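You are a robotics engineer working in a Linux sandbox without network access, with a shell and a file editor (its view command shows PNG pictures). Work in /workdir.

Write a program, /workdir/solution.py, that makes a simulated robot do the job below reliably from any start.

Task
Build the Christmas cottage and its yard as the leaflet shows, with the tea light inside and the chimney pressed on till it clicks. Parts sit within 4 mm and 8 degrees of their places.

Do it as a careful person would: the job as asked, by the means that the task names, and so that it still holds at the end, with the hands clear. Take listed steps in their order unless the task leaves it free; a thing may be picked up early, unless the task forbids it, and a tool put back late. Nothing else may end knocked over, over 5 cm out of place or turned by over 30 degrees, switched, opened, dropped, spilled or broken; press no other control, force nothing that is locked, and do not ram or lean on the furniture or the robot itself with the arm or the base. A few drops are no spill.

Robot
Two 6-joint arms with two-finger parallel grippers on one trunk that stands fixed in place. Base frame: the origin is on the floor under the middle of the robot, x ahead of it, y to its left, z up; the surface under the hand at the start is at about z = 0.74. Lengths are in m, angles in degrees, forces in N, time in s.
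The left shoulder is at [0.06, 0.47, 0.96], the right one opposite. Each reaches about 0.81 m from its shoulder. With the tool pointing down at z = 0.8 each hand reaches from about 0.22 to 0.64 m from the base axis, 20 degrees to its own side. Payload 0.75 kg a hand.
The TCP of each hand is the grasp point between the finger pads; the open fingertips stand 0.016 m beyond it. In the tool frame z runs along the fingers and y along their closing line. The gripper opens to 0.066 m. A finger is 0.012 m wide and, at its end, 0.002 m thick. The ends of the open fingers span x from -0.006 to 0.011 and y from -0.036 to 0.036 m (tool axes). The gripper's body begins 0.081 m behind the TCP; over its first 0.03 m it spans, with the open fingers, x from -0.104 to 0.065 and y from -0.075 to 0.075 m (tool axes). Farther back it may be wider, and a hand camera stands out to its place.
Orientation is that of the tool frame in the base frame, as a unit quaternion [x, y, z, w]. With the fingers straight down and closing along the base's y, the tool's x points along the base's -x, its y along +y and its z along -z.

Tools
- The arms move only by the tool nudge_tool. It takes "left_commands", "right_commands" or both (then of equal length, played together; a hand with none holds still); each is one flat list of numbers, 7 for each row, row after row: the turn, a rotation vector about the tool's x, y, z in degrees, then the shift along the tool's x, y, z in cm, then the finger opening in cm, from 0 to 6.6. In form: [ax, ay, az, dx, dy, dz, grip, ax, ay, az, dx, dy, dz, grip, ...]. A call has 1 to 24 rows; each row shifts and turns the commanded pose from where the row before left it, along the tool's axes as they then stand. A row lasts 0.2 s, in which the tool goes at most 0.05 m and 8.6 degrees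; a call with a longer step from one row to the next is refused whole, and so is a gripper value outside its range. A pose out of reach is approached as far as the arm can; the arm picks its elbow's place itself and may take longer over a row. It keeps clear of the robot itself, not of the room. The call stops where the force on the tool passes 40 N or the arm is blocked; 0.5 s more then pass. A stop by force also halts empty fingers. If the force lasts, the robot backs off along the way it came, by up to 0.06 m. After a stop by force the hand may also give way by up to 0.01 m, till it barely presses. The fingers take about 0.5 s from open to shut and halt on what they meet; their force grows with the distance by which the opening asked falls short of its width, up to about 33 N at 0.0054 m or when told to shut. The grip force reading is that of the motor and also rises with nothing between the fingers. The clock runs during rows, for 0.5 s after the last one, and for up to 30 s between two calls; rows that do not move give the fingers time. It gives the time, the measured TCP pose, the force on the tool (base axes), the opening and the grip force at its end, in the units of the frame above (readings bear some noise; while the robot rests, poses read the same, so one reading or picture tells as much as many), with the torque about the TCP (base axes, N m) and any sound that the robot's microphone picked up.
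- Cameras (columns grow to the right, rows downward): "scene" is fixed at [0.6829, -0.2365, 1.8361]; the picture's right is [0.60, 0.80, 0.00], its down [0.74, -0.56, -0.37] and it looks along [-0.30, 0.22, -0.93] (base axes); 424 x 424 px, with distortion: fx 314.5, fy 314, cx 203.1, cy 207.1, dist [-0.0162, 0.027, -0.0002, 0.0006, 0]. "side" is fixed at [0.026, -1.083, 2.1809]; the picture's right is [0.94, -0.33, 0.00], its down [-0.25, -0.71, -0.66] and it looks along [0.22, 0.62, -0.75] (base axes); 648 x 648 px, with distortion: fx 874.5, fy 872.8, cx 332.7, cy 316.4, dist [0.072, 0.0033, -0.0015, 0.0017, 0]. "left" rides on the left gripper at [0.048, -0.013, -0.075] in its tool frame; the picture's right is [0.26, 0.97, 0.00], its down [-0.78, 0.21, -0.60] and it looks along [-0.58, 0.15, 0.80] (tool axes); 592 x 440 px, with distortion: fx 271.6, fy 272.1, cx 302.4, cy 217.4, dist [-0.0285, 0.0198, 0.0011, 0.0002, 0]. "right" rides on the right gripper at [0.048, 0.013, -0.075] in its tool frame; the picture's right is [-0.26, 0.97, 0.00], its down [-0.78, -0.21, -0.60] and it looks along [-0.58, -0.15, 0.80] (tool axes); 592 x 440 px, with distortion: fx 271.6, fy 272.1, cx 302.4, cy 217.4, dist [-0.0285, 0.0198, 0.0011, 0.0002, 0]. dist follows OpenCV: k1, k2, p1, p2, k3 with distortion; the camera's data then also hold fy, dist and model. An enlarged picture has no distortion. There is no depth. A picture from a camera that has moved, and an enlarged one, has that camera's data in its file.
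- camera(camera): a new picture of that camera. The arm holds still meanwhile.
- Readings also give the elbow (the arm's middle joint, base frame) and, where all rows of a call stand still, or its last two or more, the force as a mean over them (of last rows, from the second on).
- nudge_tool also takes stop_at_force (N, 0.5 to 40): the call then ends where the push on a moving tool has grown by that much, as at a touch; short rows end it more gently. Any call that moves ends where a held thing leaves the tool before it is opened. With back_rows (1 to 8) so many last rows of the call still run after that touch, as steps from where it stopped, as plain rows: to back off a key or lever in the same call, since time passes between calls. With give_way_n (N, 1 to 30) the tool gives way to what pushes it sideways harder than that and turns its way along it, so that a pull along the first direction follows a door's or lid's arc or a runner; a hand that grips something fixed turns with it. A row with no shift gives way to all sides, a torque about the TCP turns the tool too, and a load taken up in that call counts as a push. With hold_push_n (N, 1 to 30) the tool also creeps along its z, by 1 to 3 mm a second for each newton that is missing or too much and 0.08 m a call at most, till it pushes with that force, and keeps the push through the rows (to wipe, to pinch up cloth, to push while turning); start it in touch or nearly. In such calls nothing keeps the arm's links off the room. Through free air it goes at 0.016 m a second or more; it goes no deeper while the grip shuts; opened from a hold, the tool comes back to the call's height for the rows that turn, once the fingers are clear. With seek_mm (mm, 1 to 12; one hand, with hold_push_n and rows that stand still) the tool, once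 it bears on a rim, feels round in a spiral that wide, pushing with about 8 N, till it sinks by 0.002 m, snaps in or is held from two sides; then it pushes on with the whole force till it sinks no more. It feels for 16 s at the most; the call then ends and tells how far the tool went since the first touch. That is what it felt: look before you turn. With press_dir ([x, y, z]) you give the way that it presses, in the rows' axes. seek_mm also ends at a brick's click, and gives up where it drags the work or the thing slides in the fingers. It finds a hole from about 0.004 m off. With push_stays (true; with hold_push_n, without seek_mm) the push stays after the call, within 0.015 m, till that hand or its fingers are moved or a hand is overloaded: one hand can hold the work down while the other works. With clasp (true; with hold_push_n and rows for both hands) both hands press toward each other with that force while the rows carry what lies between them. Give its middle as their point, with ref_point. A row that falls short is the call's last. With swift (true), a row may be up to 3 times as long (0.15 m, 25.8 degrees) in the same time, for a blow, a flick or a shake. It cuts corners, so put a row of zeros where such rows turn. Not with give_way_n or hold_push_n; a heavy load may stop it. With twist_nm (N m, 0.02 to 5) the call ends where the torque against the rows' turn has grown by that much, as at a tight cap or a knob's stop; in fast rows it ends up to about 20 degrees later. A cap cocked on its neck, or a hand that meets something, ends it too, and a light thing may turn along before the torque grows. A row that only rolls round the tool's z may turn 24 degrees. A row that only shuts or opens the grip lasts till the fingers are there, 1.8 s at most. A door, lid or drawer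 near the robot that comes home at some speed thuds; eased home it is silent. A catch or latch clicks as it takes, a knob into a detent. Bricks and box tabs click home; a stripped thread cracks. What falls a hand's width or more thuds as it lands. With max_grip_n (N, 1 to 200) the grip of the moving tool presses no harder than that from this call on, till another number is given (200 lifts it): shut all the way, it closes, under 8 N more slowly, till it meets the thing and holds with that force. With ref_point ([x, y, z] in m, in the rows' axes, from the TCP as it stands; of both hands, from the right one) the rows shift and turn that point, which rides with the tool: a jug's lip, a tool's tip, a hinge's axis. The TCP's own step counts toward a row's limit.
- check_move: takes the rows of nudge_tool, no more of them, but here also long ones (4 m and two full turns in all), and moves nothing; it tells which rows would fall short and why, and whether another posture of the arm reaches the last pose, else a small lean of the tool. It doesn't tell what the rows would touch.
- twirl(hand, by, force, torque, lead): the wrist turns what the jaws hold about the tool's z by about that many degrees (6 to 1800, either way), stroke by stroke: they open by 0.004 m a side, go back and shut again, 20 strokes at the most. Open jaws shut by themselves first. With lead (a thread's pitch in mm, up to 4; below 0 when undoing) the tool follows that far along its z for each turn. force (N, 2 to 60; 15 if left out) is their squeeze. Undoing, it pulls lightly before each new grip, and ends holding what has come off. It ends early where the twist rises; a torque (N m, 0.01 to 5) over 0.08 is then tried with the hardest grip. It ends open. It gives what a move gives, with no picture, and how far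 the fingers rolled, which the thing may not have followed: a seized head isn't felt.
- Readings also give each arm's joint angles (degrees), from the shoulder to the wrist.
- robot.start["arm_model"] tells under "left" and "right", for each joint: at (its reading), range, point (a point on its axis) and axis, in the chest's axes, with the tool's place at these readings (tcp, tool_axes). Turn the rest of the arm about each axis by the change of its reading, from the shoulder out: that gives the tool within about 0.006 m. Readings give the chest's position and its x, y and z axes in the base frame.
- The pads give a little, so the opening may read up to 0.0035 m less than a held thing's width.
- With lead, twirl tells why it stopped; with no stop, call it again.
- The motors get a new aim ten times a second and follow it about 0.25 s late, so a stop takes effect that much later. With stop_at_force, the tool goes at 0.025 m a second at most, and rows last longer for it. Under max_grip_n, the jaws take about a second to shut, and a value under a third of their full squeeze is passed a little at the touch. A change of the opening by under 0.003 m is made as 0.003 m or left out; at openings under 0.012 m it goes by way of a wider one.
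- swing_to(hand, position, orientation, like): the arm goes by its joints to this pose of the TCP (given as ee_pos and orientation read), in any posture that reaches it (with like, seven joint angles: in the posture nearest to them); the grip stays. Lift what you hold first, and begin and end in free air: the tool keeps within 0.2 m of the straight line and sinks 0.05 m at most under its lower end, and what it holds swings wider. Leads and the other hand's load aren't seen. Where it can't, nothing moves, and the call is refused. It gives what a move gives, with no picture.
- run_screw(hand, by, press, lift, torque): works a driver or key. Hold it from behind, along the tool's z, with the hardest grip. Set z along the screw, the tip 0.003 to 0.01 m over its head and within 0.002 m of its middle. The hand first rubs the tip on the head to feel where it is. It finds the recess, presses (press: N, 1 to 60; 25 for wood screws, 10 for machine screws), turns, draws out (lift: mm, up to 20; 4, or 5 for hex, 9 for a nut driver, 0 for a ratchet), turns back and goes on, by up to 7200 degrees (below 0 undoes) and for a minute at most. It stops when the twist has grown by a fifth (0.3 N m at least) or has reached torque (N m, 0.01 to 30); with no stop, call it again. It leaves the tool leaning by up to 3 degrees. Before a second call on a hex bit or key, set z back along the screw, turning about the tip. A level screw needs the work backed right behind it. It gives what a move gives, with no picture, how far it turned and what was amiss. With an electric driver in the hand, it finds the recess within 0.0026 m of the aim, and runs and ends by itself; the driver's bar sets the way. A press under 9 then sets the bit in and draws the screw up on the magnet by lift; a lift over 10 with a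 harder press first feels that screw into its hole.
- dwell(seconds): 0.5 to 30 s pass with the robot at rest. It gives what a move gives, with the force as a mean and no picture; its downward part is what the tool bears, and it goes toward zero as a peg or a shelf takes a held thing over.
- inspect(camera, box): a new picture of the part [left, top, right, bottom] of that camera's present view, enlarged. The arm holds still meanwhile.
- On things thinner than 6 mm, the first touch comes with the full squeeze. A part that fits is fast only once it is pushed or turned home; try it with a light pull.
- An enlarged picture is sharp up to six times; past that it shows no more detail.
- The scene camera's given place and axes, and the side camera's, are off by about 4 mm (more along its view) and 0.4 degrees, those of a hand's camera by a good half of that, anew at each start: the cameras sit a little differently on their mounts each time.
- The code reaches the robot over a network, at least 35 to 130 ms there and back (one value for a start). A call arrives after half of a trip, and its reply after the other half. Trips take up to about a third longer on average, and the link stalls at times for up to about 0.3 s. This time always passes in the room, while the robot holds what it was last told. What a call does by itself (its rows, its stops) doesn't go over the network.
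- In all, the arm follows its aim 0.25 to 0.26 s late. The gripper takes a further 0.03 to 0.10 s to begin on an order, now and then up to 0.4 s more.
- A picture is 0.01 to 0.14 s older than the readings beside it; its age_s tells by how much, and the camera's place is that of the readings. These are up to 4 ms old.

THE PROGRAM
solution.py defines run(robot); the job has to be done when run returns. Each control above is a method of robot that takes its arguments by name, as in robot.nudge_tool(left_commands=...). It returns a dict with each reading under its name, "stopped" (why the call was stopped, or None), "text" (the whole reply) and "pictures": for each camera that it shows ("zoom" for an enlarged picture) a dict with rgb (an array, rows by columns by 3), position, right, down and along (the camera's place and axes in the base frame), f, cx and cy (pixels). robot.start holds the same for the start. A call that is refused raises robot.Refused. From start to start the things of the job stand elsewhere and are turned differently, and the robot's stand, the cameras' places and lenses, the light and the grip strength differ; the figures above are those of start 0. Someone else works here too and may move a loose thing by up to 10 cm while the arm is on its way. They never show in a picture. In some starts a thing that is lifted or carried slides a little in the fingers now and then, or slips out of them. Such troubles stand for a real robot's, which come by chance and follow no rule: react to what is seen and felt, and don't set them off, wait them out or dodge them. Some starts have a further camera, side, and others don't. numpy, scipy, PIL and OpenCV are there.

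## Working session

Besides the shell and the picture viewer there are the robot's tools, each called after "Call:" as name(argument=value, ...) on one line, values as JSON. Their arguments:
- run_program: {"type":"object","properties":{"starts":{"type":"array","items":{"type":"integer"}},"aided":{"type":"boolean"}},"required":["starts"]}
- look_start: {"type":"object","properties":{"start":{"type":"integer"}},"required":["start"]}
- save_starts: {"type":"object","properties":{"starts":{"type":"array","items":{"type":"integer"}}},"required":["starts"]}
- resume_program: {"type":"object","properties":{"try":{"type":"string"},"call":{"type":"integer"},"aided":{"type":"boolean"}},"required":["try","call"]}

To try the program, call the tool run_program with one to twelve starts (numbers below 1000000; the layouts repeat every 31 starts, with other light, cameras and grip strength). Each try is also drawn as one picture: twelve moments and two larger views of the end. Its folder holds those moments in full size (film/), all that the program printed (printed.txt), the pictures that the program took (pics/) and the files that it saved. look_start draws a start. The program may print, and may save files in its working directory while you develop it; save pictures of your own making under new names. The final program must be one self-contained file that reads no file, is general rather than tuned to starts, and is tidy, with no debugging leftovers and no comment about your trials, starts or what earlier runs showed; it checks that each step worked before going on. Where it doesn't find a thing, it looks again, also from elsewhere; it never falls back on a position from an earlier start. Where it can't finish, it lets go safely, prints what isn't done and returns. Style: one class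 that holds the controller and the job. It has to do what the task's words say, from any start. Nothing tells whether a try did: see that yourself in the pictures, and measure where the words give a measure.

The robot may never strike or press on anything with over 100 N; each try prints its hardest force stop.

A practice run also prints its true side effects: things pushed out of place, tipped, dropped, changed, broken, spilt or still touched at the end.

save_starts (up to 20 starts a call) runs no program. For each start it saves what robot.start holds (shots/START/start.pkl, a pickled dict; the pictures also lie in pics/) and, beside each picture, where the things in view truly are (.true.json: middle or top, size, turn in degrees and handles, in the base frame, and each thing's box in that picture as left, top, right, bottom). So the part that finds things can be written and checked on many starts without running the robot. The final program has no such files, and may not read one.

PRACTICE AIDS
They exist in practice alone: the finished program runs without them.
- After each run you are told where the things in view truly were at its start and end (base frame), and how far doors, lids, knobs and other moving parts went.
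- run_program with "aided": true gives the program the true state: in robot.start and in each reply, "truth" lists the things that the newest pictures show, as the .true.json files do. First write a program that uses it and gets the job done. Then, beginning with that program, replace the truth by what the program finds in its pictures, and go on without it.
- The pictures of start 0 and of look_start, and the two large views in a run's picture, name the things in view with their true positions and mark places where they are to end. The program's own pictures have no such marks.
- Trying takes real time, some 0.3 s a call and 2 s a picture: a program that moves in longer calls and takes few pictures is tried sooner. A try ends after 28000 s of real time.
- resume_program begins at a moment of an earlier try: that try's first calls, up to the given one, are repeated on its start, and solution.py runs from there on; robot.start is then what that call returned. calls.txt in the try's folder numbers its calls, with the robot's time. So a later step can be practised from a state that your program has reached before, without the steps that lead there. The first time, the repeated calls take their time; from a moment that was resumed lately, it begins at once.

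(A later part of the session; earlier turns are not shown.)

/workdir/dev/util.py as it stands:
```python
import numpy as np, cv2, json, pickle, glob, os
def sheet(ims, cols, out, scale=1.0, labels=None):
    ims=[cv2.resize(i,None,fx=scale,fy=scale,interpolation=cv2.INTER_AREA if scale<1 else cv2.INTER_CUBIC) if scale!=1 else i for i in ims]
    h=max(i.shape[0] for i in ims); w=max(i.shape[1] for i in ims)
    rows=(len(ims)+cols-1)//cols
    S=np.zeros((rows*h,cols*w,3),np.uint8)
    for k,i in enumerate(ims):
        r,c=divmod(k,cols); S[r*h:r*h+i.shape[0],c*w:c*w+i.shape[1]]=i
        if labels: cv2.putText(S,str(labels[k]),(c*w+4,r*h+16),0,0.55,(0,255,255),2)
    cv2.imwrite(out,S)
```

```bash
cd /workdir && cat src/b_shapes.py | cut -c1-200; cat dev/devkit.py dev/exp19.py dev/sm dev/lr
```

```text
# ---------------------------------------------------------------- shapes, in millimetres

COLOURS = {
    "hand": (56, 56, 56), "table": (110, 122, 110), "board": (148, 132, 112), "snow": (198, 198, 198),
    "floor": (189, 167, 134), "stone": (153, 148, 142), "hole": (33, 33, 33), "brass": (174, 150, 108),
    "walnut": (87, 68, 59), "pane": (165, 136, 82), "door": (98, 46, 40), "slate": (91, 102, 94),
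    "pine": (150, 128, 98), "wax": (200, 198, 188), "flame": (190, 162, 100), "brick": (152, 87, 74),
    "iron": (65, 63, 63), "tip": (52, 52, 52), "green": (62, 78, 64), "pink": (139, 98, 96), "red": (102, 54, 52),
    "board side": (84, 73, 63), "snow side": (122, 122, 121),
}
MATERIAL = {name: index for index, name in enumerate(COLOURS)}
PALETTE = np.array(list(COLOURS.values()), float)
BRISTLY = [MATERIAL[name] for name in ("green", "pink", "red")]
ALIKE = [(MATERIAL["snow"], MATERIAL["wax"]), (MATERIAL["board"], MATERIAL["pine"])]  # told apart only by light and shade
SHADED = [MATERIAL[name] for name in ("board side", "snow side")]


def solid(material, corners, traced=True):
    """A convex body: its bounding planes, its triangles, and points along its edges."""
    corners = np.asarray(corners, float) * MM
    hull = ConvexHull(corners)
    _, first, face = np.unique(np.round(hull.equations, 6) + 0.0, axis=0, return_index=True, return_inverse=True)
    planes, marks = hull.equations[first], []
    for index, triangle in enumerate(hull.simplices):
        for corner, other in enumerate(hull.neighbors[index]):
            if other > index and face[other] != face[index]:
                start, end = corners[np.delete(triangle, corner)]
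                length = norm(end - start)
                count = int(np.ceil(length / (1.5 * MM)))
                marks += [np.r_[start + (end - start) * (step + 0.5) / count, (end - start) / length,
                                planes[face[index], :3], planes[face[other], :3], length / count,
                                MATERIAL[material]] for step in range(count)]
    low, high = corners.min(0), corners.max(0)
    return Record(material=MATERIAL[material], planes=planes, corners=corners[hull.vertices], low=low, high=high,
                  middle=(low + high) / 2, radius=norm(corners - (low + high) / 2).max(), marks=np.array(marks),
                  triangles=corners[hull.simplices], normals=hull.equations[:, :3], area=hull.area, traced=traced)


def outside(body, points):
    """About how far points lie outside a convex body."""
    return (points @ body.planes[:, :3].T + body.planes[:, 3]).max(-1)


def patches(solids, count=240):
    """Samples of the outer surface, as rows of: point, normal times area, material."""
    rows, random, whole = [], np.random.default_rng(0), sum(body.area for body in solids)
    for body in solids:
        number = max(int(count * body.area / whole), 4)
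        sizes = np.cumsum(norm(np.cross(*np.diff(body.triangles, axis=1).transpose(1, 0, 2))))
        chosen = np.searchsorted(sizes, (np.arange(number) + 0.5) / number * sizes[-1])
        points = np.einsum("nk,nkd->nd", random.dirichlet(np.ones(3), number), body.triangles[chosen])
        bare = np.all([outside(other, points + 0.05 * MM * body.normals[chosen]) > 0 for other in solids], 0)
        rows.append(np.c_[points, body.normals[chosen] * body.area / number, np.full(number, body.material)][bare])
    return np.vstack(rows)


def box(material, xs, ys, zs, traced=True):
    return solid(material, [(x, y, z) for x in xs for y in ys for z in zs], traced)


def lathe(material, profile, x=0.0, y=0.0, sides=24, traced=True):
    """A body of revolution, from (radius, height) pairs."""
    angles = (np.arange(sides) + 0.5) * 2 * np.pi / sides
    return solid(material, [(x + r * np.cos(a), y + r * np.sin(a), z) for r, z in profile for a in angles], traced)


def ball(material, radius, height):
    return lathe(material, [(radius * np.cos(a), height + radius * np.sin(a)) for a in np.arange(-80, 81, 16) * DEG])


def peg(radius, x=0.0, material="pine"):
    return lathe(material, [(radius - 1, -12), (radius, -11), (radius, 0)], x, sides=16)


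def bore(radius, x, y):
    return lathe("hole", [(radius, 0), (radius, 0.1)], x, y, sides=16)


def socket(x, y):
    return box("hole", (x - 5.2, x + 5.2), (y - 5.2, y + 5.2), (0, 0.1))


def slab(material, outline, thickness):
    """A flat body, from its outline in x and z."""
    return solid(material, [(x, side * thickness / 2, z) for x, z in outline for side in (-1, 1)])


def shape(*solids):
    marks = np.vstack([body.marks for body in solids if body.traced] or [np.zeros((0, 14))])
    skin = np.vstack([body.corners for body in solids] + [body.marks[:, :3] for body in solids])
    skin = skin[np.unique(np.round(skin / (3 * MM)), axis=0, return_index=True)[1]]
    middle = (skin.min(0) + skin.max(0)) / 2
    return Record(solids=solids, points=marks[:, 0:3], along=marks[:, 3:6], faces=(marks[:, 6:9], marks[:, 9:12]),
                  length=marks[:, 12], material=marks[:, 13].astype(int),
                  lot=np.arange(len(marks)) * 0.6180339887 % 1, skin=skin, middle=middle,
                  radius=norm(skin - middle).max(), middles=np.array([body.middle for body in solids]),
                  radii=np.array([body.radius for body in solids]), patches=patches(solids))


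def plate(material, outline, thickness):
    """A board. Its sides are mostly in shade, and only the edges of its top are sharp."""
    return (solid(material, [(x, y, z) for x, y in outline for z in (-0.1, 0)]),
            solid(material + " side", [(x, y, z) for x, y in outline for z in (-thickness, -0.1)], False))


def window(x, z, width=16.6, height=24.6):
    return [box(material, (x - width / 2 + rim, x + width / 2 - rim), (-depth, depth),
                (z - height / 2 + rim, z + height / 2 - rim)) for material, rim, depth in (("iron", 0, 2.1), ("pane", 1, 2.2))]


def flange(xs, ys):
    """A strip beside a post's groove, whose mouth flares."""
    return solid("walnut", [(x, y, z) for x in xs for y in ys for z in (0, 65)]
                 + [(np.sign(x) * max(abs(x), 4.4), np.sign(y) * max(abs(y), 4.4), 70) for x in xs for y in ys])


def tree(colour, radius, height):
    return shape(peg(3.5), lathe("pine", [(11, 0), (11, 13.5)]), lathe("pine", [(2, 13.5), (2, 18.5)], sides=6),
                 lathe(colour, [(radius, 18.5), (1.5, height)]))


SOCKETS = [(-53, -2), (53, -2), (53, 72), (-53, 72)]
YARD_HOLES = {"green tree": (-103, 62), "pink tree": (-100, -20), "red tree": (103, 55),
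              "snowman": (92, -35), "lamp": (-35, -48)}
BOARD_HOLES = {"green tree": (-90, 95), "pink tree": (-5, 95), "red tree": (80, 95),
               "snowman": (-15, 0), "lamp": (-90, 0)}
CLIPS = [(-105, -50), (-25, -50), (25, -50), (105, -50), (-109, 10), (-61, 10), (-109, 85), (-61, 85)]
OUTLINE = [(sx * x, sy * y) for x, y in ((130, 94), (122, 102)) for sx in (-1, 1) for sy in (-1, 1)]
SQUARE = [(x, y) for x in (-135, 135) for y in (-140, 140)]
STONE = [(10.3 * np.sin(a), -8 * np.cos(a)) for a in np.arange(7) * 2 * np.pi / 7]

FINGER = np.array([(x, y, z) for xs, ys, z in (((-3, 10), (-0.5, 2.5), 17.5), ((-19, 24), (2, 21), -32),
                                               ((-26, 33), (3, 29), -58), ((-22, 28), (3, 29), -90))
                   for x in xs for y in ys])
FINGERTIP = np.array([(-1.2, 0, 17.2), (8.8, 0, 17.2), (-1.2, 1.4, 17.2), (8.8, 1.4, 17.2),
                      (-17.3, 4.2, -30), (22.3, 4.2, -30), (-17.3, 19.8, -30), (18.75, 19.8, -30)])


def fingertip(side):
    body = solid("tip", FINGERTIP * [1, side, 1])
    body.marks = body.marks[body.marks[:, 2] > -24 * MM]
    return shape(body)


SHAPES = {
    "finger": shape(solid("hand", FINGER, False)),
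    "other finger": shape(solid("hand", FINGER * [1, -1, 1], False)),
    "fingertip": fingertip(1), "other fingertip": fingertip(-1),
    "palm": shape(box("hand", (-28, 30), (-76, 76), (-135, -81), False),
                  box("hand", (-106, -28), (-25, 25), (-165, -88), False),
                  box("hand", (-35, 35), (-36, 36), (-240, -135), False)),
    "lens": shape(box("hand", (30, 67), (-29, 29), (-102, -68), False)),
    "forearm": shape(box("hand", (-32, 32), (-32, 32), (-330, 30), False)),
    "backdrop": shape(box("table", (-900, 900), (-900, 900), (200, 220), False)),
    "base": shape(
        *plate("snow", OUTLINE, 20),
        box("floor", (-44, 44), (7, 63), (0, 0.1)),
        lathe("brass", [(23.5, 0), (23.5, 5)], 0, 35),
        *[solid("stone", [(x + u, y + v, z) for u, v in STONE for z in (0, 0.1)])
          for x, y in ((2, -20), (-2, -42), (2, -64), (-2, -86))],
        *[socket(x, y) for x, y in SOCKETS],
        *[bore(3.8, x, y) for x, y in YARD_HOLES.values()],
        *[bore(3.4, x, -86) for x in (-86, -30, 30, 86)]),
    "rack": shape(*plate("board", SQUARE, 18), *[socket(x, -110) for x in (-100, -34, 32, 98)],
                  *[box("board", (x - 5, x + 5), (y + 2.4 * side, y + 8.4 * side), (0, 15), False)
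                    for x, y in CLIPS for side in (-1, 1)]),
    "board": shape(*plate("board", SQUARE, 18),
                   *[bore(3.8, x, y) for x, y in BOARD_HOLES.values()],
                   *[bore(3.4, x, y) for x in (47, 103) for y in (-50, -105)]),
    "post": shape(box("walnut", (-9, 4), (-9, 4), (0, 70)), flange((4, 9), (-9, -2.4)), flange((-9, -2.4), (4, 9)),
                  flange((2.4, 9), (2.4, 9)), box("pine", (-4.9, 4.9), (-4.9, 4.9), (-15, 0))),
    "gable": shape(slab("snow", [(-32.2, 0), (32.2, 0), (32.2, 83), (0, 108.2), (-32.2, 83)], 4),
                   *window(0, 37), *window(0, 77.7, 13.6, 13.6)),
    "window wall": shape(box("snow", (-48, 48), (-2, 2), (0, 70)),
                         *[body for x in (-28, 0, 28) for body in window(x, 37)]),
    "door wall": shape(box("snow", (-48, 48), (-2, 2), (0, 70)), box("door", (-11, 11), (-2.5, 2.5), (1.5, 47.5)),
                       *[body for x in (-29, 29) for body in window(x, 37)]),
    "roof": shape(*[solid("slate", [(x, side * y, z) for x in (-70, 70) for y, z in ((58.4, 0), (60.6, 3.5), (0, 50.7), (0, 45.5))])
                    for side in (-1, 1)],
                  box("walnut", (-70, 70), (-7, 7), (45.5, 60.5)), lathe("pine", [(3.5, 60.5), (3.5, 71.5), (2.5, 72.5)], sides=16)),
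    "chimney": shape(lathe("brick", [(8.5, 0), (8.5, 26.5)]), lathe("snow", [(10.5, 26.5), (10.5, 31)]),
                     lathe("hole", [(4, -0.1), (4, 0)], sides=12, traced=False)),
    "tea light": shape(lathe("wax", [(19, 0), (19, 18)]),
                       lathe("flame", [(3, 18), (4.3, 24), (1, 36)], sides=12)),
    "green tree": tree("green", 17.6, 105), "red tree": tree("red", 15.8, 85), "pink tree": tree("pink", 15.6, 68),
    "snowman": shape(peg(3.5), ball("snow", 16, 15), ball("snow", 11.5, 38), lathe("red", [(10.5, 28), (10.5, 32)]),
                     lathe("iron", [(11, 47), (11, 49)]), lathe("iron", [(7, 49), (7.5, 60)])),
    "lamp": shape(peg(3.5, material="iron"), lathe("iron", [(8, 0), (7, 12), (3, 18)]),
                  lathe("iron", [(2.7, 18), (2.7, 60.2)], sides=12), lathe("flame", [(6, 60.2), (8.2, 76.2)]),
                  lathe("iron", [(9.5, 76.2), (9.5, 78.4), (1.5, 85)])),
    "fence": shape(*[box("pine", (x - 4.25, x + 4.25), (-4.25, 4.25), (0, 36)) for x in (-28, 28)],
                   *[slab("pine", [(x - 3.4, 2), (x + 3.4, 2), (x + 3.4, 28.6), (x, 34.3), (x - 3.4, 28.6)], 5.7) for x in (-14, 0, 14)],
                   *[box("pine", (-36, 36), (-1.2, 1.2), (z - 2, z + 2)) for z in (9, 22.4)],
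                   peg(3, -28), peg(3, 28)),
}


def thing(kind, frame, name=None):
    return Record(kind=kind, name=name or kind, shape=SHAPES[kind], pose=frame)


def fixture(body):
    """A part of the room. Only the points of other things are tried against it."""
    return Record(kind="room", name="room", pose=np.eye(4), shape=Record(
        solids=[body], skin=body.corners, middle=body.middle, radius=body.radius, middles=body.middle[None],
        radii=np.array([body.radius])))


def moved(item, frame):
    return Record(kind=item.kind, name=item.name, shape=item.shape, pose=frame)


def fingers(tool, opening):
    return [thing("finger", tool @ pose(None, Y * opening / 2)),
            thing("other finger", tool @ pose(None, -Y * opening / 2))]


def arm_things(hand, tool, opening):
    """The fingers, the palm, the forearm and the camera of an arm whose tool is there."""
    wrist = tool[:3, 3] - HAND * tool[:3, 2]
    joints = joints_for(hand, tool)
    elbow = shoulder(hand) if joints is None else chain(hand, joints)[1][2]
    return fingers(tool, opening) + [thing("palm", tool), thing("forearm", pose(tip_over(Z, unit(wrist - elbow)), wrist)),
                                     thing("lens", tool)]


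def gap(first, second, limit):
    """About how far apart two groups of things are, up to a limit."""
    for one in first:
        for other in second:
            if (norm(carry(one.pose, one.shape.middle) - carry(other.pose, other.shape.middle))
                    > one.shape.radius + other.shape.radius + limit):
                continue
            for hull, probe in ((one, other), (other, one)):
                points = carry(inverse(hull.pose) @ probe.pose, probe.shape.skin)
                low, high = points.min(0), points.max(0)
                for body in hull.shape.solids:
                    if np.all(low < body.high + limit) and np.all(high > body.low - limit):
                        near = points[np.all((points < body.high + limit) & (points > body.low - limit), 1)]
                        if len(near):
                            limit = min(limit, outside(body, near).min())
                            if limit <= 0:
                                return limit
    return limit


import pickle,time,os,traceback
np.set_printoptions(precision=2,suppress=True,linewidth=200)
U=np.array([1e3]*3+[1/DEG]*3)
def draw(view,things,targets=None,scale=1,spacing=3):
    im=cv2.resize(np.clip(view.rgb[...,::-1],0,255).astype(np.uint8),None,fx=scale,fy=scale,interpolation=cv2.INTER_CUBIC)
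    e=outline(view,things,targets or things,spacing)
    if not len(e.points): return im
    off,sure=find_edges(view,e,2.5)
    for p,o,s in zip(project(view,e.points),off,sure):
        c=(0,255,0) if s>0.1 and abs(o)<1.6 else (255,0,255)
        q=np.round((p+0.5)*scale-0.5).astype(int); im[max(q[1],0):q[1]+1+(scale>1),max(q[0],0):q[0]+1+(scale>1)]=c
    return im
CAP=1450
class Counted:
    def __init__(s,robot): s.r=robot; s.start=robot.start; s.Refused=robot.Refused; s.n=0; s.truth={}; s.t=0; s.last=robot.start
    def __getattr__(s,name):
        f=getattr(s.r,name)
        def call(**k):
            s.n+=1
            if s.n>CAP: raise RuntimeError('call cap')
            r=f(**k); s.t=r.get('time_s',s.t); s.last=r; return r
        return call
class Dev(Builder):
    def __init__(s,robot):
        s.logf=open('log.txt','w'); s.moves=[]; s.k=0; s.t0=time.time(); s.keep=True
        if {'left','right'}<=set(robot.start.get('pictures') or ()): super().__init__(Counted(robot))
        else: s.robot=Counted(robot)
    def log(s,*a):
        print('[%d %.0fs]'%(s.robot.n,s.robot.t),*[('%.2f'%x if isinstance(x,float) else x) for x in a],file=s.logf,flush=True)
    def note(s,t): s.notes=getattr(s,'notes',[])+[t]
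    def send(s,arm,aims,rest=0,**o):
        before=(arm.aim.copy(),arm.joints.copy()); r=super().send(arm,aims,rest,**o)
        s.moves.append((arm.hand,before,aims,arm.aim.copy(),arm.joints.copy(),o,r['stopped'],s.robot.n))
        return r
    def seek(s,shots,item):
        before=item.pose; s.notes=[]; got=super().seek(shots,item)
        if s.notes:
            s.log('  seek#%d'%s.k,item.name,*s.notes,*(['->',difference(item.kind,before,item.pose)*U] if got else [])); s.notes=[]
            V=[s.aimed(h).views[-1] for h in shots]; cv2.imwrite('see/%03d.jpg'%s.k,np.hstack([draw(v,s.others(),[item])[:min(u.size[1] for u in V)] for v in V]),[1,90]); s.k+=1
        return got
    def build(s,name,*a):
        if getattr(s,'current','')!=name: s.current=name; s.log('=====',name,'%.0fs real'%(time.time()-s.t0))
        ok=super().build(name,*a)
        if ok: s.save(name)
        return ok
    def survey(s):
        super().survey(); s.save('survey')
    def draw_base(s):
        ok=super().draw_base(); s.save('drag'); return ok
    def review(s):
        s.current='review'; s.log('=====','review'); return super().review()
    def finish(s):
        s.save('finish'); s.log('GAVE UP' if s.left_of(STEPS) else 'ALL DONE',[x[0] for x in s.left_of(STEPS)]); super().finish()
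    def recover(s):
        s.save('trouble'); super().recover()
    def doubt(s):
        s.log('  doubt'); super().doubt()
    def read(s,r):
        extra=[l for l in r['text'].split('\n') if not l.startswith(('time_s','left_','right_','chest','head pan','left joints','right joints','stops so far'))]
        if s.robot.n and extra: s.log('  reply',extra,*([r['left_ft_force'],r['right_ft_force']] if r['stopped'] else []))
        return super().read(r)
    def hand_over(s,item,meeting):
        super().hand_over(item,meeting); s.log('passed',item.name)
    def fit(s,shot,targets,others=None):
        r=super().fit(shot,targets,others); s.lastfit=(r,targets); s.fits=getattr(s,'fits',[])[-5:]+[(r,targets)]; return r
    def correct(s,slopes,expected,change,left):
        s.lastfit=next(f for f in s.fits if f[0].slopes is slopes); super().correct(slopes,expected,change,left)
    def observe(s,shot,targets,others=None):
        got=super().observe(shot,targets,others); r,T=s.lastfit; d=r.change.reshape(-1,6)*U
        s.log('  see#%d'%s.k,shot.camera[0],'sur %.1f'%np.sqrt(r.change@np.linalg.solve(r.expected,r.change)),' '.join('%s%s:%d/%d(%.1f)'%('' if got.get(t.name,0)>=.55 else '~',t.name[:4]+t.name[-1]*t.name[-1].isdigit(),f,n,norm(x[:3])) for t,f,n,x in zip(T,r.found,r.seen,d) if n>=12 and (t.holder or t.name in BOARDS or t.name==getattr(s,'current','') or f<.55*n)),
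              ' '.join('!%s:%.2f'%(t.name,got[t.name]) for t in targets if not any(t is u for u in T) and t.name in got))
        if s.keep:
            s.aimed(shot); os.makedirs('see',exist_ok=True)
            cv2.imwrite('see/%03d.jpg'%s.k,np.hstack([draw(v,others+targets if others else s.others(),targets)[:min(u.size[1] for u in shot.views)] for v in shot.views]),[1,90])
            if len(shot.views)>1 and shot.arm:
                v=shot.views[-1]; s.dump('see/%03d.pkl'%s.k,Record(view=Record(**{**vars(v),'rgb':cv2.imencode('.jpg',v.rgb.astype(np.uint8),[1,96])[1]}),things={n:moved(t,t.pose) for n,t in s.things.items()},fixed=s.fixed,held=[t.name for t in s.things.values() if t.holder]))
        s.k+=1
        return got
    def plan(s,item,*a,**k):
        t=time.process_time(); p=super().plan(item,*a,**k); tl=lambda g:'%d/r%d'%(np.degrees(np.arctan2(-g.pose[2,0],-g.pose[2,2])),g.rank)
        s.log('PLAN',item.name,'%.1fs'%(time.process_time()-t),*(('start',p.start.arm.hand,tl(p.start.grip),float(p.start.cost),'end',p.end.arm.hand,tl(p.end.grip),float(p.end.cost),'meet %s %.1f'%(tl(p.meeting.grip),p.meeting.cost) if p.meeting else 'STOP %s'%(p.end.frame[:3,3]*1e3).round() if p.stopover else '','= %.1f'%p.cost) if p else ('none',)))
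        return p
    def pinpoint(s,item):
        before=item.pose; shots=super().pinpoint(item); s.aimed(shots[-1]); os.makedirs('see',exist_ok=True)
        cv2.imwrite('see/pin%03d.jpg'%s.k,np.hstack([draw(h.views[-1],s.others(),[item])[:424] for h in shots]),[1,90])
        s.log('PIN#%d'%s.k,item.name,item.sure,middle_of(item)*1e3,'tilt %.0f'%np.degrees(np.arccos(item.pose[2,2].clip(-1,1))),*getattr(s,'notes',[])); s.notes=[]
        s.k+=1
        if not item.sure: s.pin=(item.name,before,shots); s.save('pin'); del s.pin
        return shots
    def dump(s,path,obj):
        class P(pickle.Pickler):
            def persistent_id(p,o): return 'marks' if isinstance(o,np.ndarray) and o.ndim==2 and o.shape[1]==14 else next((k for k,v in SHAPES.items() if v is o),None) if isinstance(o,Record) and hasattr(o,'solids') else None
        with open(path,'wb') as f: P(f).dump(obj)
    def save(s,name):
        s.dump('cp_%s_%d.pkl'%(name.replace(' ',''),s.robot.n),(s.robot.n,{k:v for k,v in vars(s).items() if k not in('robot','logf','fits','lastfit')+('moves',)*(name!='end')}))
    def restore(s,path):
        class Up(pickle.Unpickler):
            def persistent_load(p,k): return SHAPES.get(k)
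        n,d=Up(open(path,'rb')).load(); d.pop('t0'); vars(s).update(d); s.robot.n=n
def truths(reply):
    t=reply.get('truth') or []
    return t['things'] if isinstance(t,dict) else t
def run(robot):
    b=Dev(robot)
    try: body(b)
    except Exception: traceback.print_exc(file=b.logf); print('EXC')
    b.save('end')
CAP=1900
def body(b): b.work()
#!/usr/bin/env python3
# usage: sm RUN [START..] : one line per step
import sys,glob,re
run='%03d'%int(sys.argv[1])
for d in sorted(glob.glob(f'/workdir/runs/{run}_start*'),key=lambda d:int(d.split('start')[1])):
    s=d.split('start')[1]
    if sys.argv[2:] and s not in sys.argv[2:]: continue
    out=[]; cur=['pre',0,0,[],0]
    def flush():
        n,taps,ho,tr,c=cur
        t=[]
        for x in tr:
            if t and t[-1][0]==x: t[-1][1]+=1
            else: t.append([x,1])
        out.append(n.replace(' ','')+':%d'%taps+'H'*ho+(' @%s['%c+'; '.join(x+('*%d'%k if k>1 else '') for x,k in t)+']' if t else ''))
    for l in open(d+'/log.txt'):
        m=re.match(r'\[(\d+) \d+s\] (.*)',l)
        if not m:
            if re.match(r'\S*(Error|Trouble|Refused)',l): cur[3].append('EXC '+l.strip()[:80])
            continue
        c,t=m.groups()
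        if t.startswith('====='): flush(); cur=[re.sub(r' \d+s real','',t[6:]),0,0,[],c]
        elif t.startswith('touch'): cur[1]+=1
        elif t.startswith('passed'): cur[2]+=1
        elif t.startswith('TROUBLE'): cur[3].append(t[8:].replace('the ','').replace(cur[0],'X').replace('is not where it was expected','?').replace('no grip takes X to its place','noplan'))
        elif t.startswith(('GAVE UP','NOT ','ASIDE')): cur[3].append(t[:7] if t[0]=='G' else t[:40])
        elif t.startswith('  reply'): cur[3].append('<'+re.sub(r"[\[\]']|None |sound: ",'',t[8:])[:40]+'>')
    flush(); print(s+':',' '.join(out))
#!/bin/bash
# usage: lr RUN START FROM TO [WIDTH]: log lines of these calls
grep -v "reply None .'head[^']*'.$" /workdir/runs/$(printf %03d $((10#$1)))_start$2/log.txt | awk -v a=$3 -v b=$4 '{n=substr($1,2)+0} n>=a && n<=b' | cut -c1-${5:-170}
```

```bash
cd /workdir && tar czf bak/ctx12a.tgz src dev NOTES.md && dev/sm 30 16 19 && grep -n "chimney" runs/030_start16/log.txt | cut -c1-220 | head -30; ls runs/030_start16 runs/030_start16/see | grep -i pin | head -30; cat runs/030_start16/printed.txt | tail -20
```

```text
16: pre:0 post1:2 post2:1 post3:1 post4:1 tealight:1 gable1:2 gable2:1 windowwall:1 doorwall:1 roof:1 chimney:0 @734[X can't be found*10; GAVE UP]
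19: pre:0 @0[<stopped in row 13 (right hand): the held>] post1:1 post2:1 post3:4 post4:1 tealight:1 gable1:2 gable2:1 windowwall:2 doorwall:1 roof:1 chimney:1H @512[<heard: snap>] greentree:1H pinktree:0 @713[<heard: thud, stopped in row 5 (right han>; X slipped out of fingers; X can't be found*4] redtree:1HH pinktree:1 @1006[X can't be found*3; fingers missed X] snowman:1 lamp:1 fence1:1 fence2:1 review:0 redtree:1 review:0 @1544[GAVE UP]
59:[137 272s] PIN#55 chimney False [743.68 101.26 757.52] tilt 34 0.39/0.49/0.08 0.36/0.43/0.11 0.72/0.43/0.06 0.74/0.42/0.10 0.33/0.41/0.05 0.35/0.49/0.08
65:[156 315s] PIN#61 chimney False [686.88 101.5  757.51] tilt 36 0.29/0.37/0.09 0.54/0.32/0.18 0.49/0.31/0.09 0.22/0.30/0.04 0.29/0.27/0.08 0.35/0.37/0.10
71:[173 346s] PIN#67 chimney False [771.7  100.3  757.46] tilt 33 0.48/0.53/0.10 0.92/0.53/0.05 0.86/0.53/0.11 0.76/0.49/0.09 0.46/0.46/0.10 0.35/0.53/0.04
77:[189 373s] PIN#73 chimney False [729.58  82.23 756.98] tilt 14 0.39/0.52/0.07 0.36/0.48/0.10 0.86/0.46/0.07 0.84/0.45/0.06 0.35/0.45/0.06 0.35/0.52/0.06
101:[246 479s] PIN#93 chimney False [693.66 101.07 757.59] tilt 33 0.30/0.38/0.09 0.25/0.34/0.10 0.50/0.30/0.08 0.21/0.27/0.06 0.42/0.26/0.17 0.35/0.38/0.08
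107:[262 507s] PIN#99 chimney False [682.53 100.59 757.51] tilt 35 0.45/0.58/0.11 0.40/0.53/0.09 0.39/0.51/0.14 0.29/0.40/0.06 0.49/0.35/0.08 0.35/0.58/0.07
114:[277 529s] PIN#105 chimney False [734.91 101.81 757.33] tilt 39 0.38/0.49/0.08 0.70/0.44/0.12 0.57/0.42/0.08 0.63/0.41/0.08 0.33/0.40/0.06 0.35/0.49/0.09
120:[298 580s] PIN#111 chimney False [785.06  95.19 757.16] tilt 16 0.72/0.70/0.07 0.41/0.55/0.06 0.79/0.49/0.10 0.76/0.49/0.13 0.66/0.48/0.09 0.35/0.70/0.08
370:[734 1301s] ===== chimney 1486s real
376:[753 1339s] PIN#234 chimney False [691.25 100.75 757.61] tilt 31 0.26/0.34/0.10 0.19/0.26/0.03 0.42/0.25/0.07 0.33/0.23/0.13 0.21/0.19/0.07 0.35/0.34/0.09
382:[770 1370s] PIN#240 chimney False [686.   100.25 757.52] tilt 35 0.27/0.35/0.10 0.23/0.32/0.09 0.36/0.25/0.06 0.34/0.24/0.11 0.24/0.22/0.07 0.35/0.35/0.09
388:[785 1396s] PIN#246 chimney False [730.35  83.68 756.95] tilt 14 0.34/0.45/0.07 0.28/0.38/0.09 0.66/0.37/0.08 0.66/0.36/0.16 0.66/0.34/0.13 0.35/0.45/0.06
394:[805 1442s] PIN#252 chimney False [782.11 101.47 757.53] tilt 35 0.61/0.61/0.10 0.63/0.59/0.10 0.46/0.57/0.03 0.88/0.54/0.10 0.84/0.51/0.06 0.35/0.61/0.04
404:[827 1482s] TROUBLE the chimney can't be found
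411:[844 1516s] PIN#267 chimney False [692.29 101.41 757.54] tilt 34 0.25/0.33/0.07 0.21/0.30/0.07 0.17/0.24/0.10 0.67/0.22/0.19 0.36/0.22/0.09 0.35/0.33/0.07
417:[860 1545s] PIN#273 chimney False [684.65 100.64 757.61] tilt 31 0.39/0.51/0.09 0.36/0.48/0.09 0.36/0.48/0.10 0.29/0.40/0.05 0.60/0.34/0.08 0.35/0.51/0.08
423:[875 1567s] PIN#279 chimney False [732.18  79.95 757.18] tilt 16 0.33/0.43/0.09 0.68/0.37/0.10 0.81/0.36/0.09 0.59/0.36/0.10 0.62/0.36/0.15 0.35/0.43/0.07
429:[895 1614s] PIN#285 chimney False [784.83 101.03 757.59] tilt 27 0.64/0.63/0.09 0.50/0.59/0.03 0.64/0.58/0.08 0.88/0.54/0.04 0.84/0.52/0.10 0.35/0.63/0.05
439:[917 1653s] TROUBLE the chimney can't be found
446:[934 1686s] PIN#300 chimney False [693.55 101.46 757.51] tilt 35 0.25/0.33/0.07 0.19/0.26/0.12 0.36/0.24/0.07 0.38/0.22/0.11 0.15/0.22/0.11 0.35/0.33/0.08
452:[951 1716s] PIN#306 chimney False [684.95 102.99 757.17] tilt 40 0.40/0.52/0.08 0.36/0.49/0.09 0.32/0.43/0.07 0.54/0.33/0.08 0.43/0.29/0.15 0.35/0.52/0.09
458:[966 1737s] PIN#312 chimney False [729.65  82.46 757.09] tilt 15 0.34/0.46/0.07 0.28/0.38/0.07 0.69/0.38/0.11 0.69/0.38/0.11 0.78/0.35/0.09 0.35/0.46/0.06
464:[986 1783s] PIN#318 chimney False [784.07  96.9  757.12] tilt 15 0.62/0.62/0.07 0.49/0.57/0.04 0.84/0.54/0.06 0.49/0.54/0.07 0.81/0.53/0.08 0.35/0.62/0.07
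474:[1008 1822s] TROUBLE the chimney can't be found
481:[1025 1856s] PIN#333 chimney False [693.45 100.65 757.61] tilt 32 0.26/0.34/0.09 0.22/0.31/0.08 0.38/0.23/0.18 0.35/0.23/0.09 0.27/0.19/0.08 0.35/0.34/0.06
487:[1041 1884s] PIN#339 chimney False [682.15  99.71 757.57] tilt 33 0.39/0.52/0.07 0.36/0.48/0.07 0.27/0.36/0.08 0.61/0.35/0.09 0.39/0.26/0.12 0.35/0.52/0.05
493:[1056 1906s] PIN#345 chimney False [723.1   84.44 756.97] tilt 13 0.32/0.44/0.08 0.32/0.42/0.06 0.72/0.38/0.09 0.64/0.36/0.17 0.55/0.33/0.11 0.35/0.44/0.04
499:[1073 1934s] PIN#351 chimney False [774.    99.8  757.62] tilt 28 0.71/0.68/0.10 0.54/0.63/0.10 0.64/0.54/0.11 0.67/0.51/0.03 0.53/0.51/0.09 0.35/0.68/0.03
509:[1094 1970s] TROUBLE the chimney can't be found
516:[1111 2004s] PIN#366 chimney False [694.4  100.38 757.59] tilt 31 0.26/0.33/0.07 0.19/0.26/0.04 0.38/0.24/0.09 0.27/0.19/0.10 0.20/0.18/0.05 0.35/0.33/0.07
cp_pin_1025.pkl
cp_pin_1041.pkl
cp_pin_1056.pkl
cp_pin_1073.pkl
cp_pin_1111.pkl
cp_pin_1127.pkl
cp_pin_1142.pkl
cp_pin_1162.pkl
cp_pin_1201.pkl
cp_pin_1218.pkl
cp_pin_1233.pkl
cp_pin_1254.pkl
cp_pin_1293.pkl
cp_pin_1309.pkl
cp_pin_1324.pkl
cp_pin_1344.pkl
cp_pin_137.pkl
cp_pin_1383.pkl
cp_pin_1399.pkl
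cp_pin_1414.pkl
cp_pin_1431.pkl
cp_pin_1469.pkl
cp_pin_1485.pkl
cp_pin_1500.pkl
cp_pin_1517.pkl
cp_pin_1555.pkl
cp_pin_156.pkl
cp_pin_1571.pkl
cp_pin_1586.pkl
cp_pin_1603.pkl
Stopped: the chimney can't be found.
Not in place: chimney, green tree, pink tree, red tree, snowman, lamp, fence 1, fence 2.
```

```bash
cd /workdir && ls runs/030_start16 | grep -v cp_ ; ls runs/030_start16/pics | head -24; ls runs/030_start16/film; cat dev/show dev/dv.py
```

```text
calls.txt
film
film.png
log.txt
pics
printed.txt
see
solution.py
000_left.json
000_left.png
000_right.json
000_right.png
000_scene.json
000_scene.png
000_side.json
000_side.png
001_left.json
001_left.png
002_right.json
002_right.png
003_scene.json
003_scene.png
004_zoom.json
004_zoom.png
005_zoom.json
005_zoom.png
008_scene.json
008_scene.png
009_zoom.json
009_zoom.png
010_zoom.json
010_zoom.png
00_0s.png
01_1724s.png
02_2068s.png
03_2327s.png
04_2461s.png
05_2571s.png
06_2683s.png
07_2733s.png
08_2782s.png
09_2844s.png
10_2894s.png
11_2945s.png
#!/usr/bin/env python3
# usage: show OUT COLS HEIGHT file...
import sys,cv2,numpy as np
out,cols,h=sys.argv[1],int(sys.argv[2]),int(sys.argv[3])
ims=[cv2.imread(f) for f in sys.argv[4:]]
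ims=[cv2.resize(i,None,fx=h/i.shape[0],fy=h/i.shape[0],interpolation=cv2.INTER_AREA)[:h] for i in ims]
ims=[np.pad(i,((0,h-i.shape[0]),(0,2),(0,0))) for i in ims]
rows=[np.hstack(ims[i:i+cols]) for i in range(0,len(ims),cols)]
w=max(r.shape[1] for r in rows)
cv2.imwrite(out,np.vstack([np.pad(r,((0,2),(0,w-r.shape[1]),(0,0))) for r in rows]))
import sys,glob,pickle,json,time; sys.path.insert(0,'/workdir/dev')
from util import sheet
_s=''.join(open(f).read() for f in sorted(glob.glob('/workdir/src/*.py')))+'\n'+open('/workdir/dev/devkit.py').read()
open('/tmp/all.py','w').write(_s); exec(compile(_s,'/tmp/all.py','exec'))
def load(path):
    class Up(pickle.Unpickler):
        def persistent_load(p,k): return SHAPES.get(k)
    b=Dev.__new__(Dev); n,d=Up(open(sorted(glob.glob(path))[-1],'rb')).load(); vars(b).update(d); b.logf=sys.stdout; b.robot=Record(n=n,t=0)
    for t in b.things.values(): t.faults=getattr(t,'faults',[])
    return b
```

```bash
cd /workdir && d=runs/030_start16/pics; dev/show v/a.png 2 520 $d/000_side.png $d/004_zoom.png $d/005_zoom.png $d/011_left.png $d/012_right.png runs/030_start16/see/pin055.jpg
```

```text
(no output)
```

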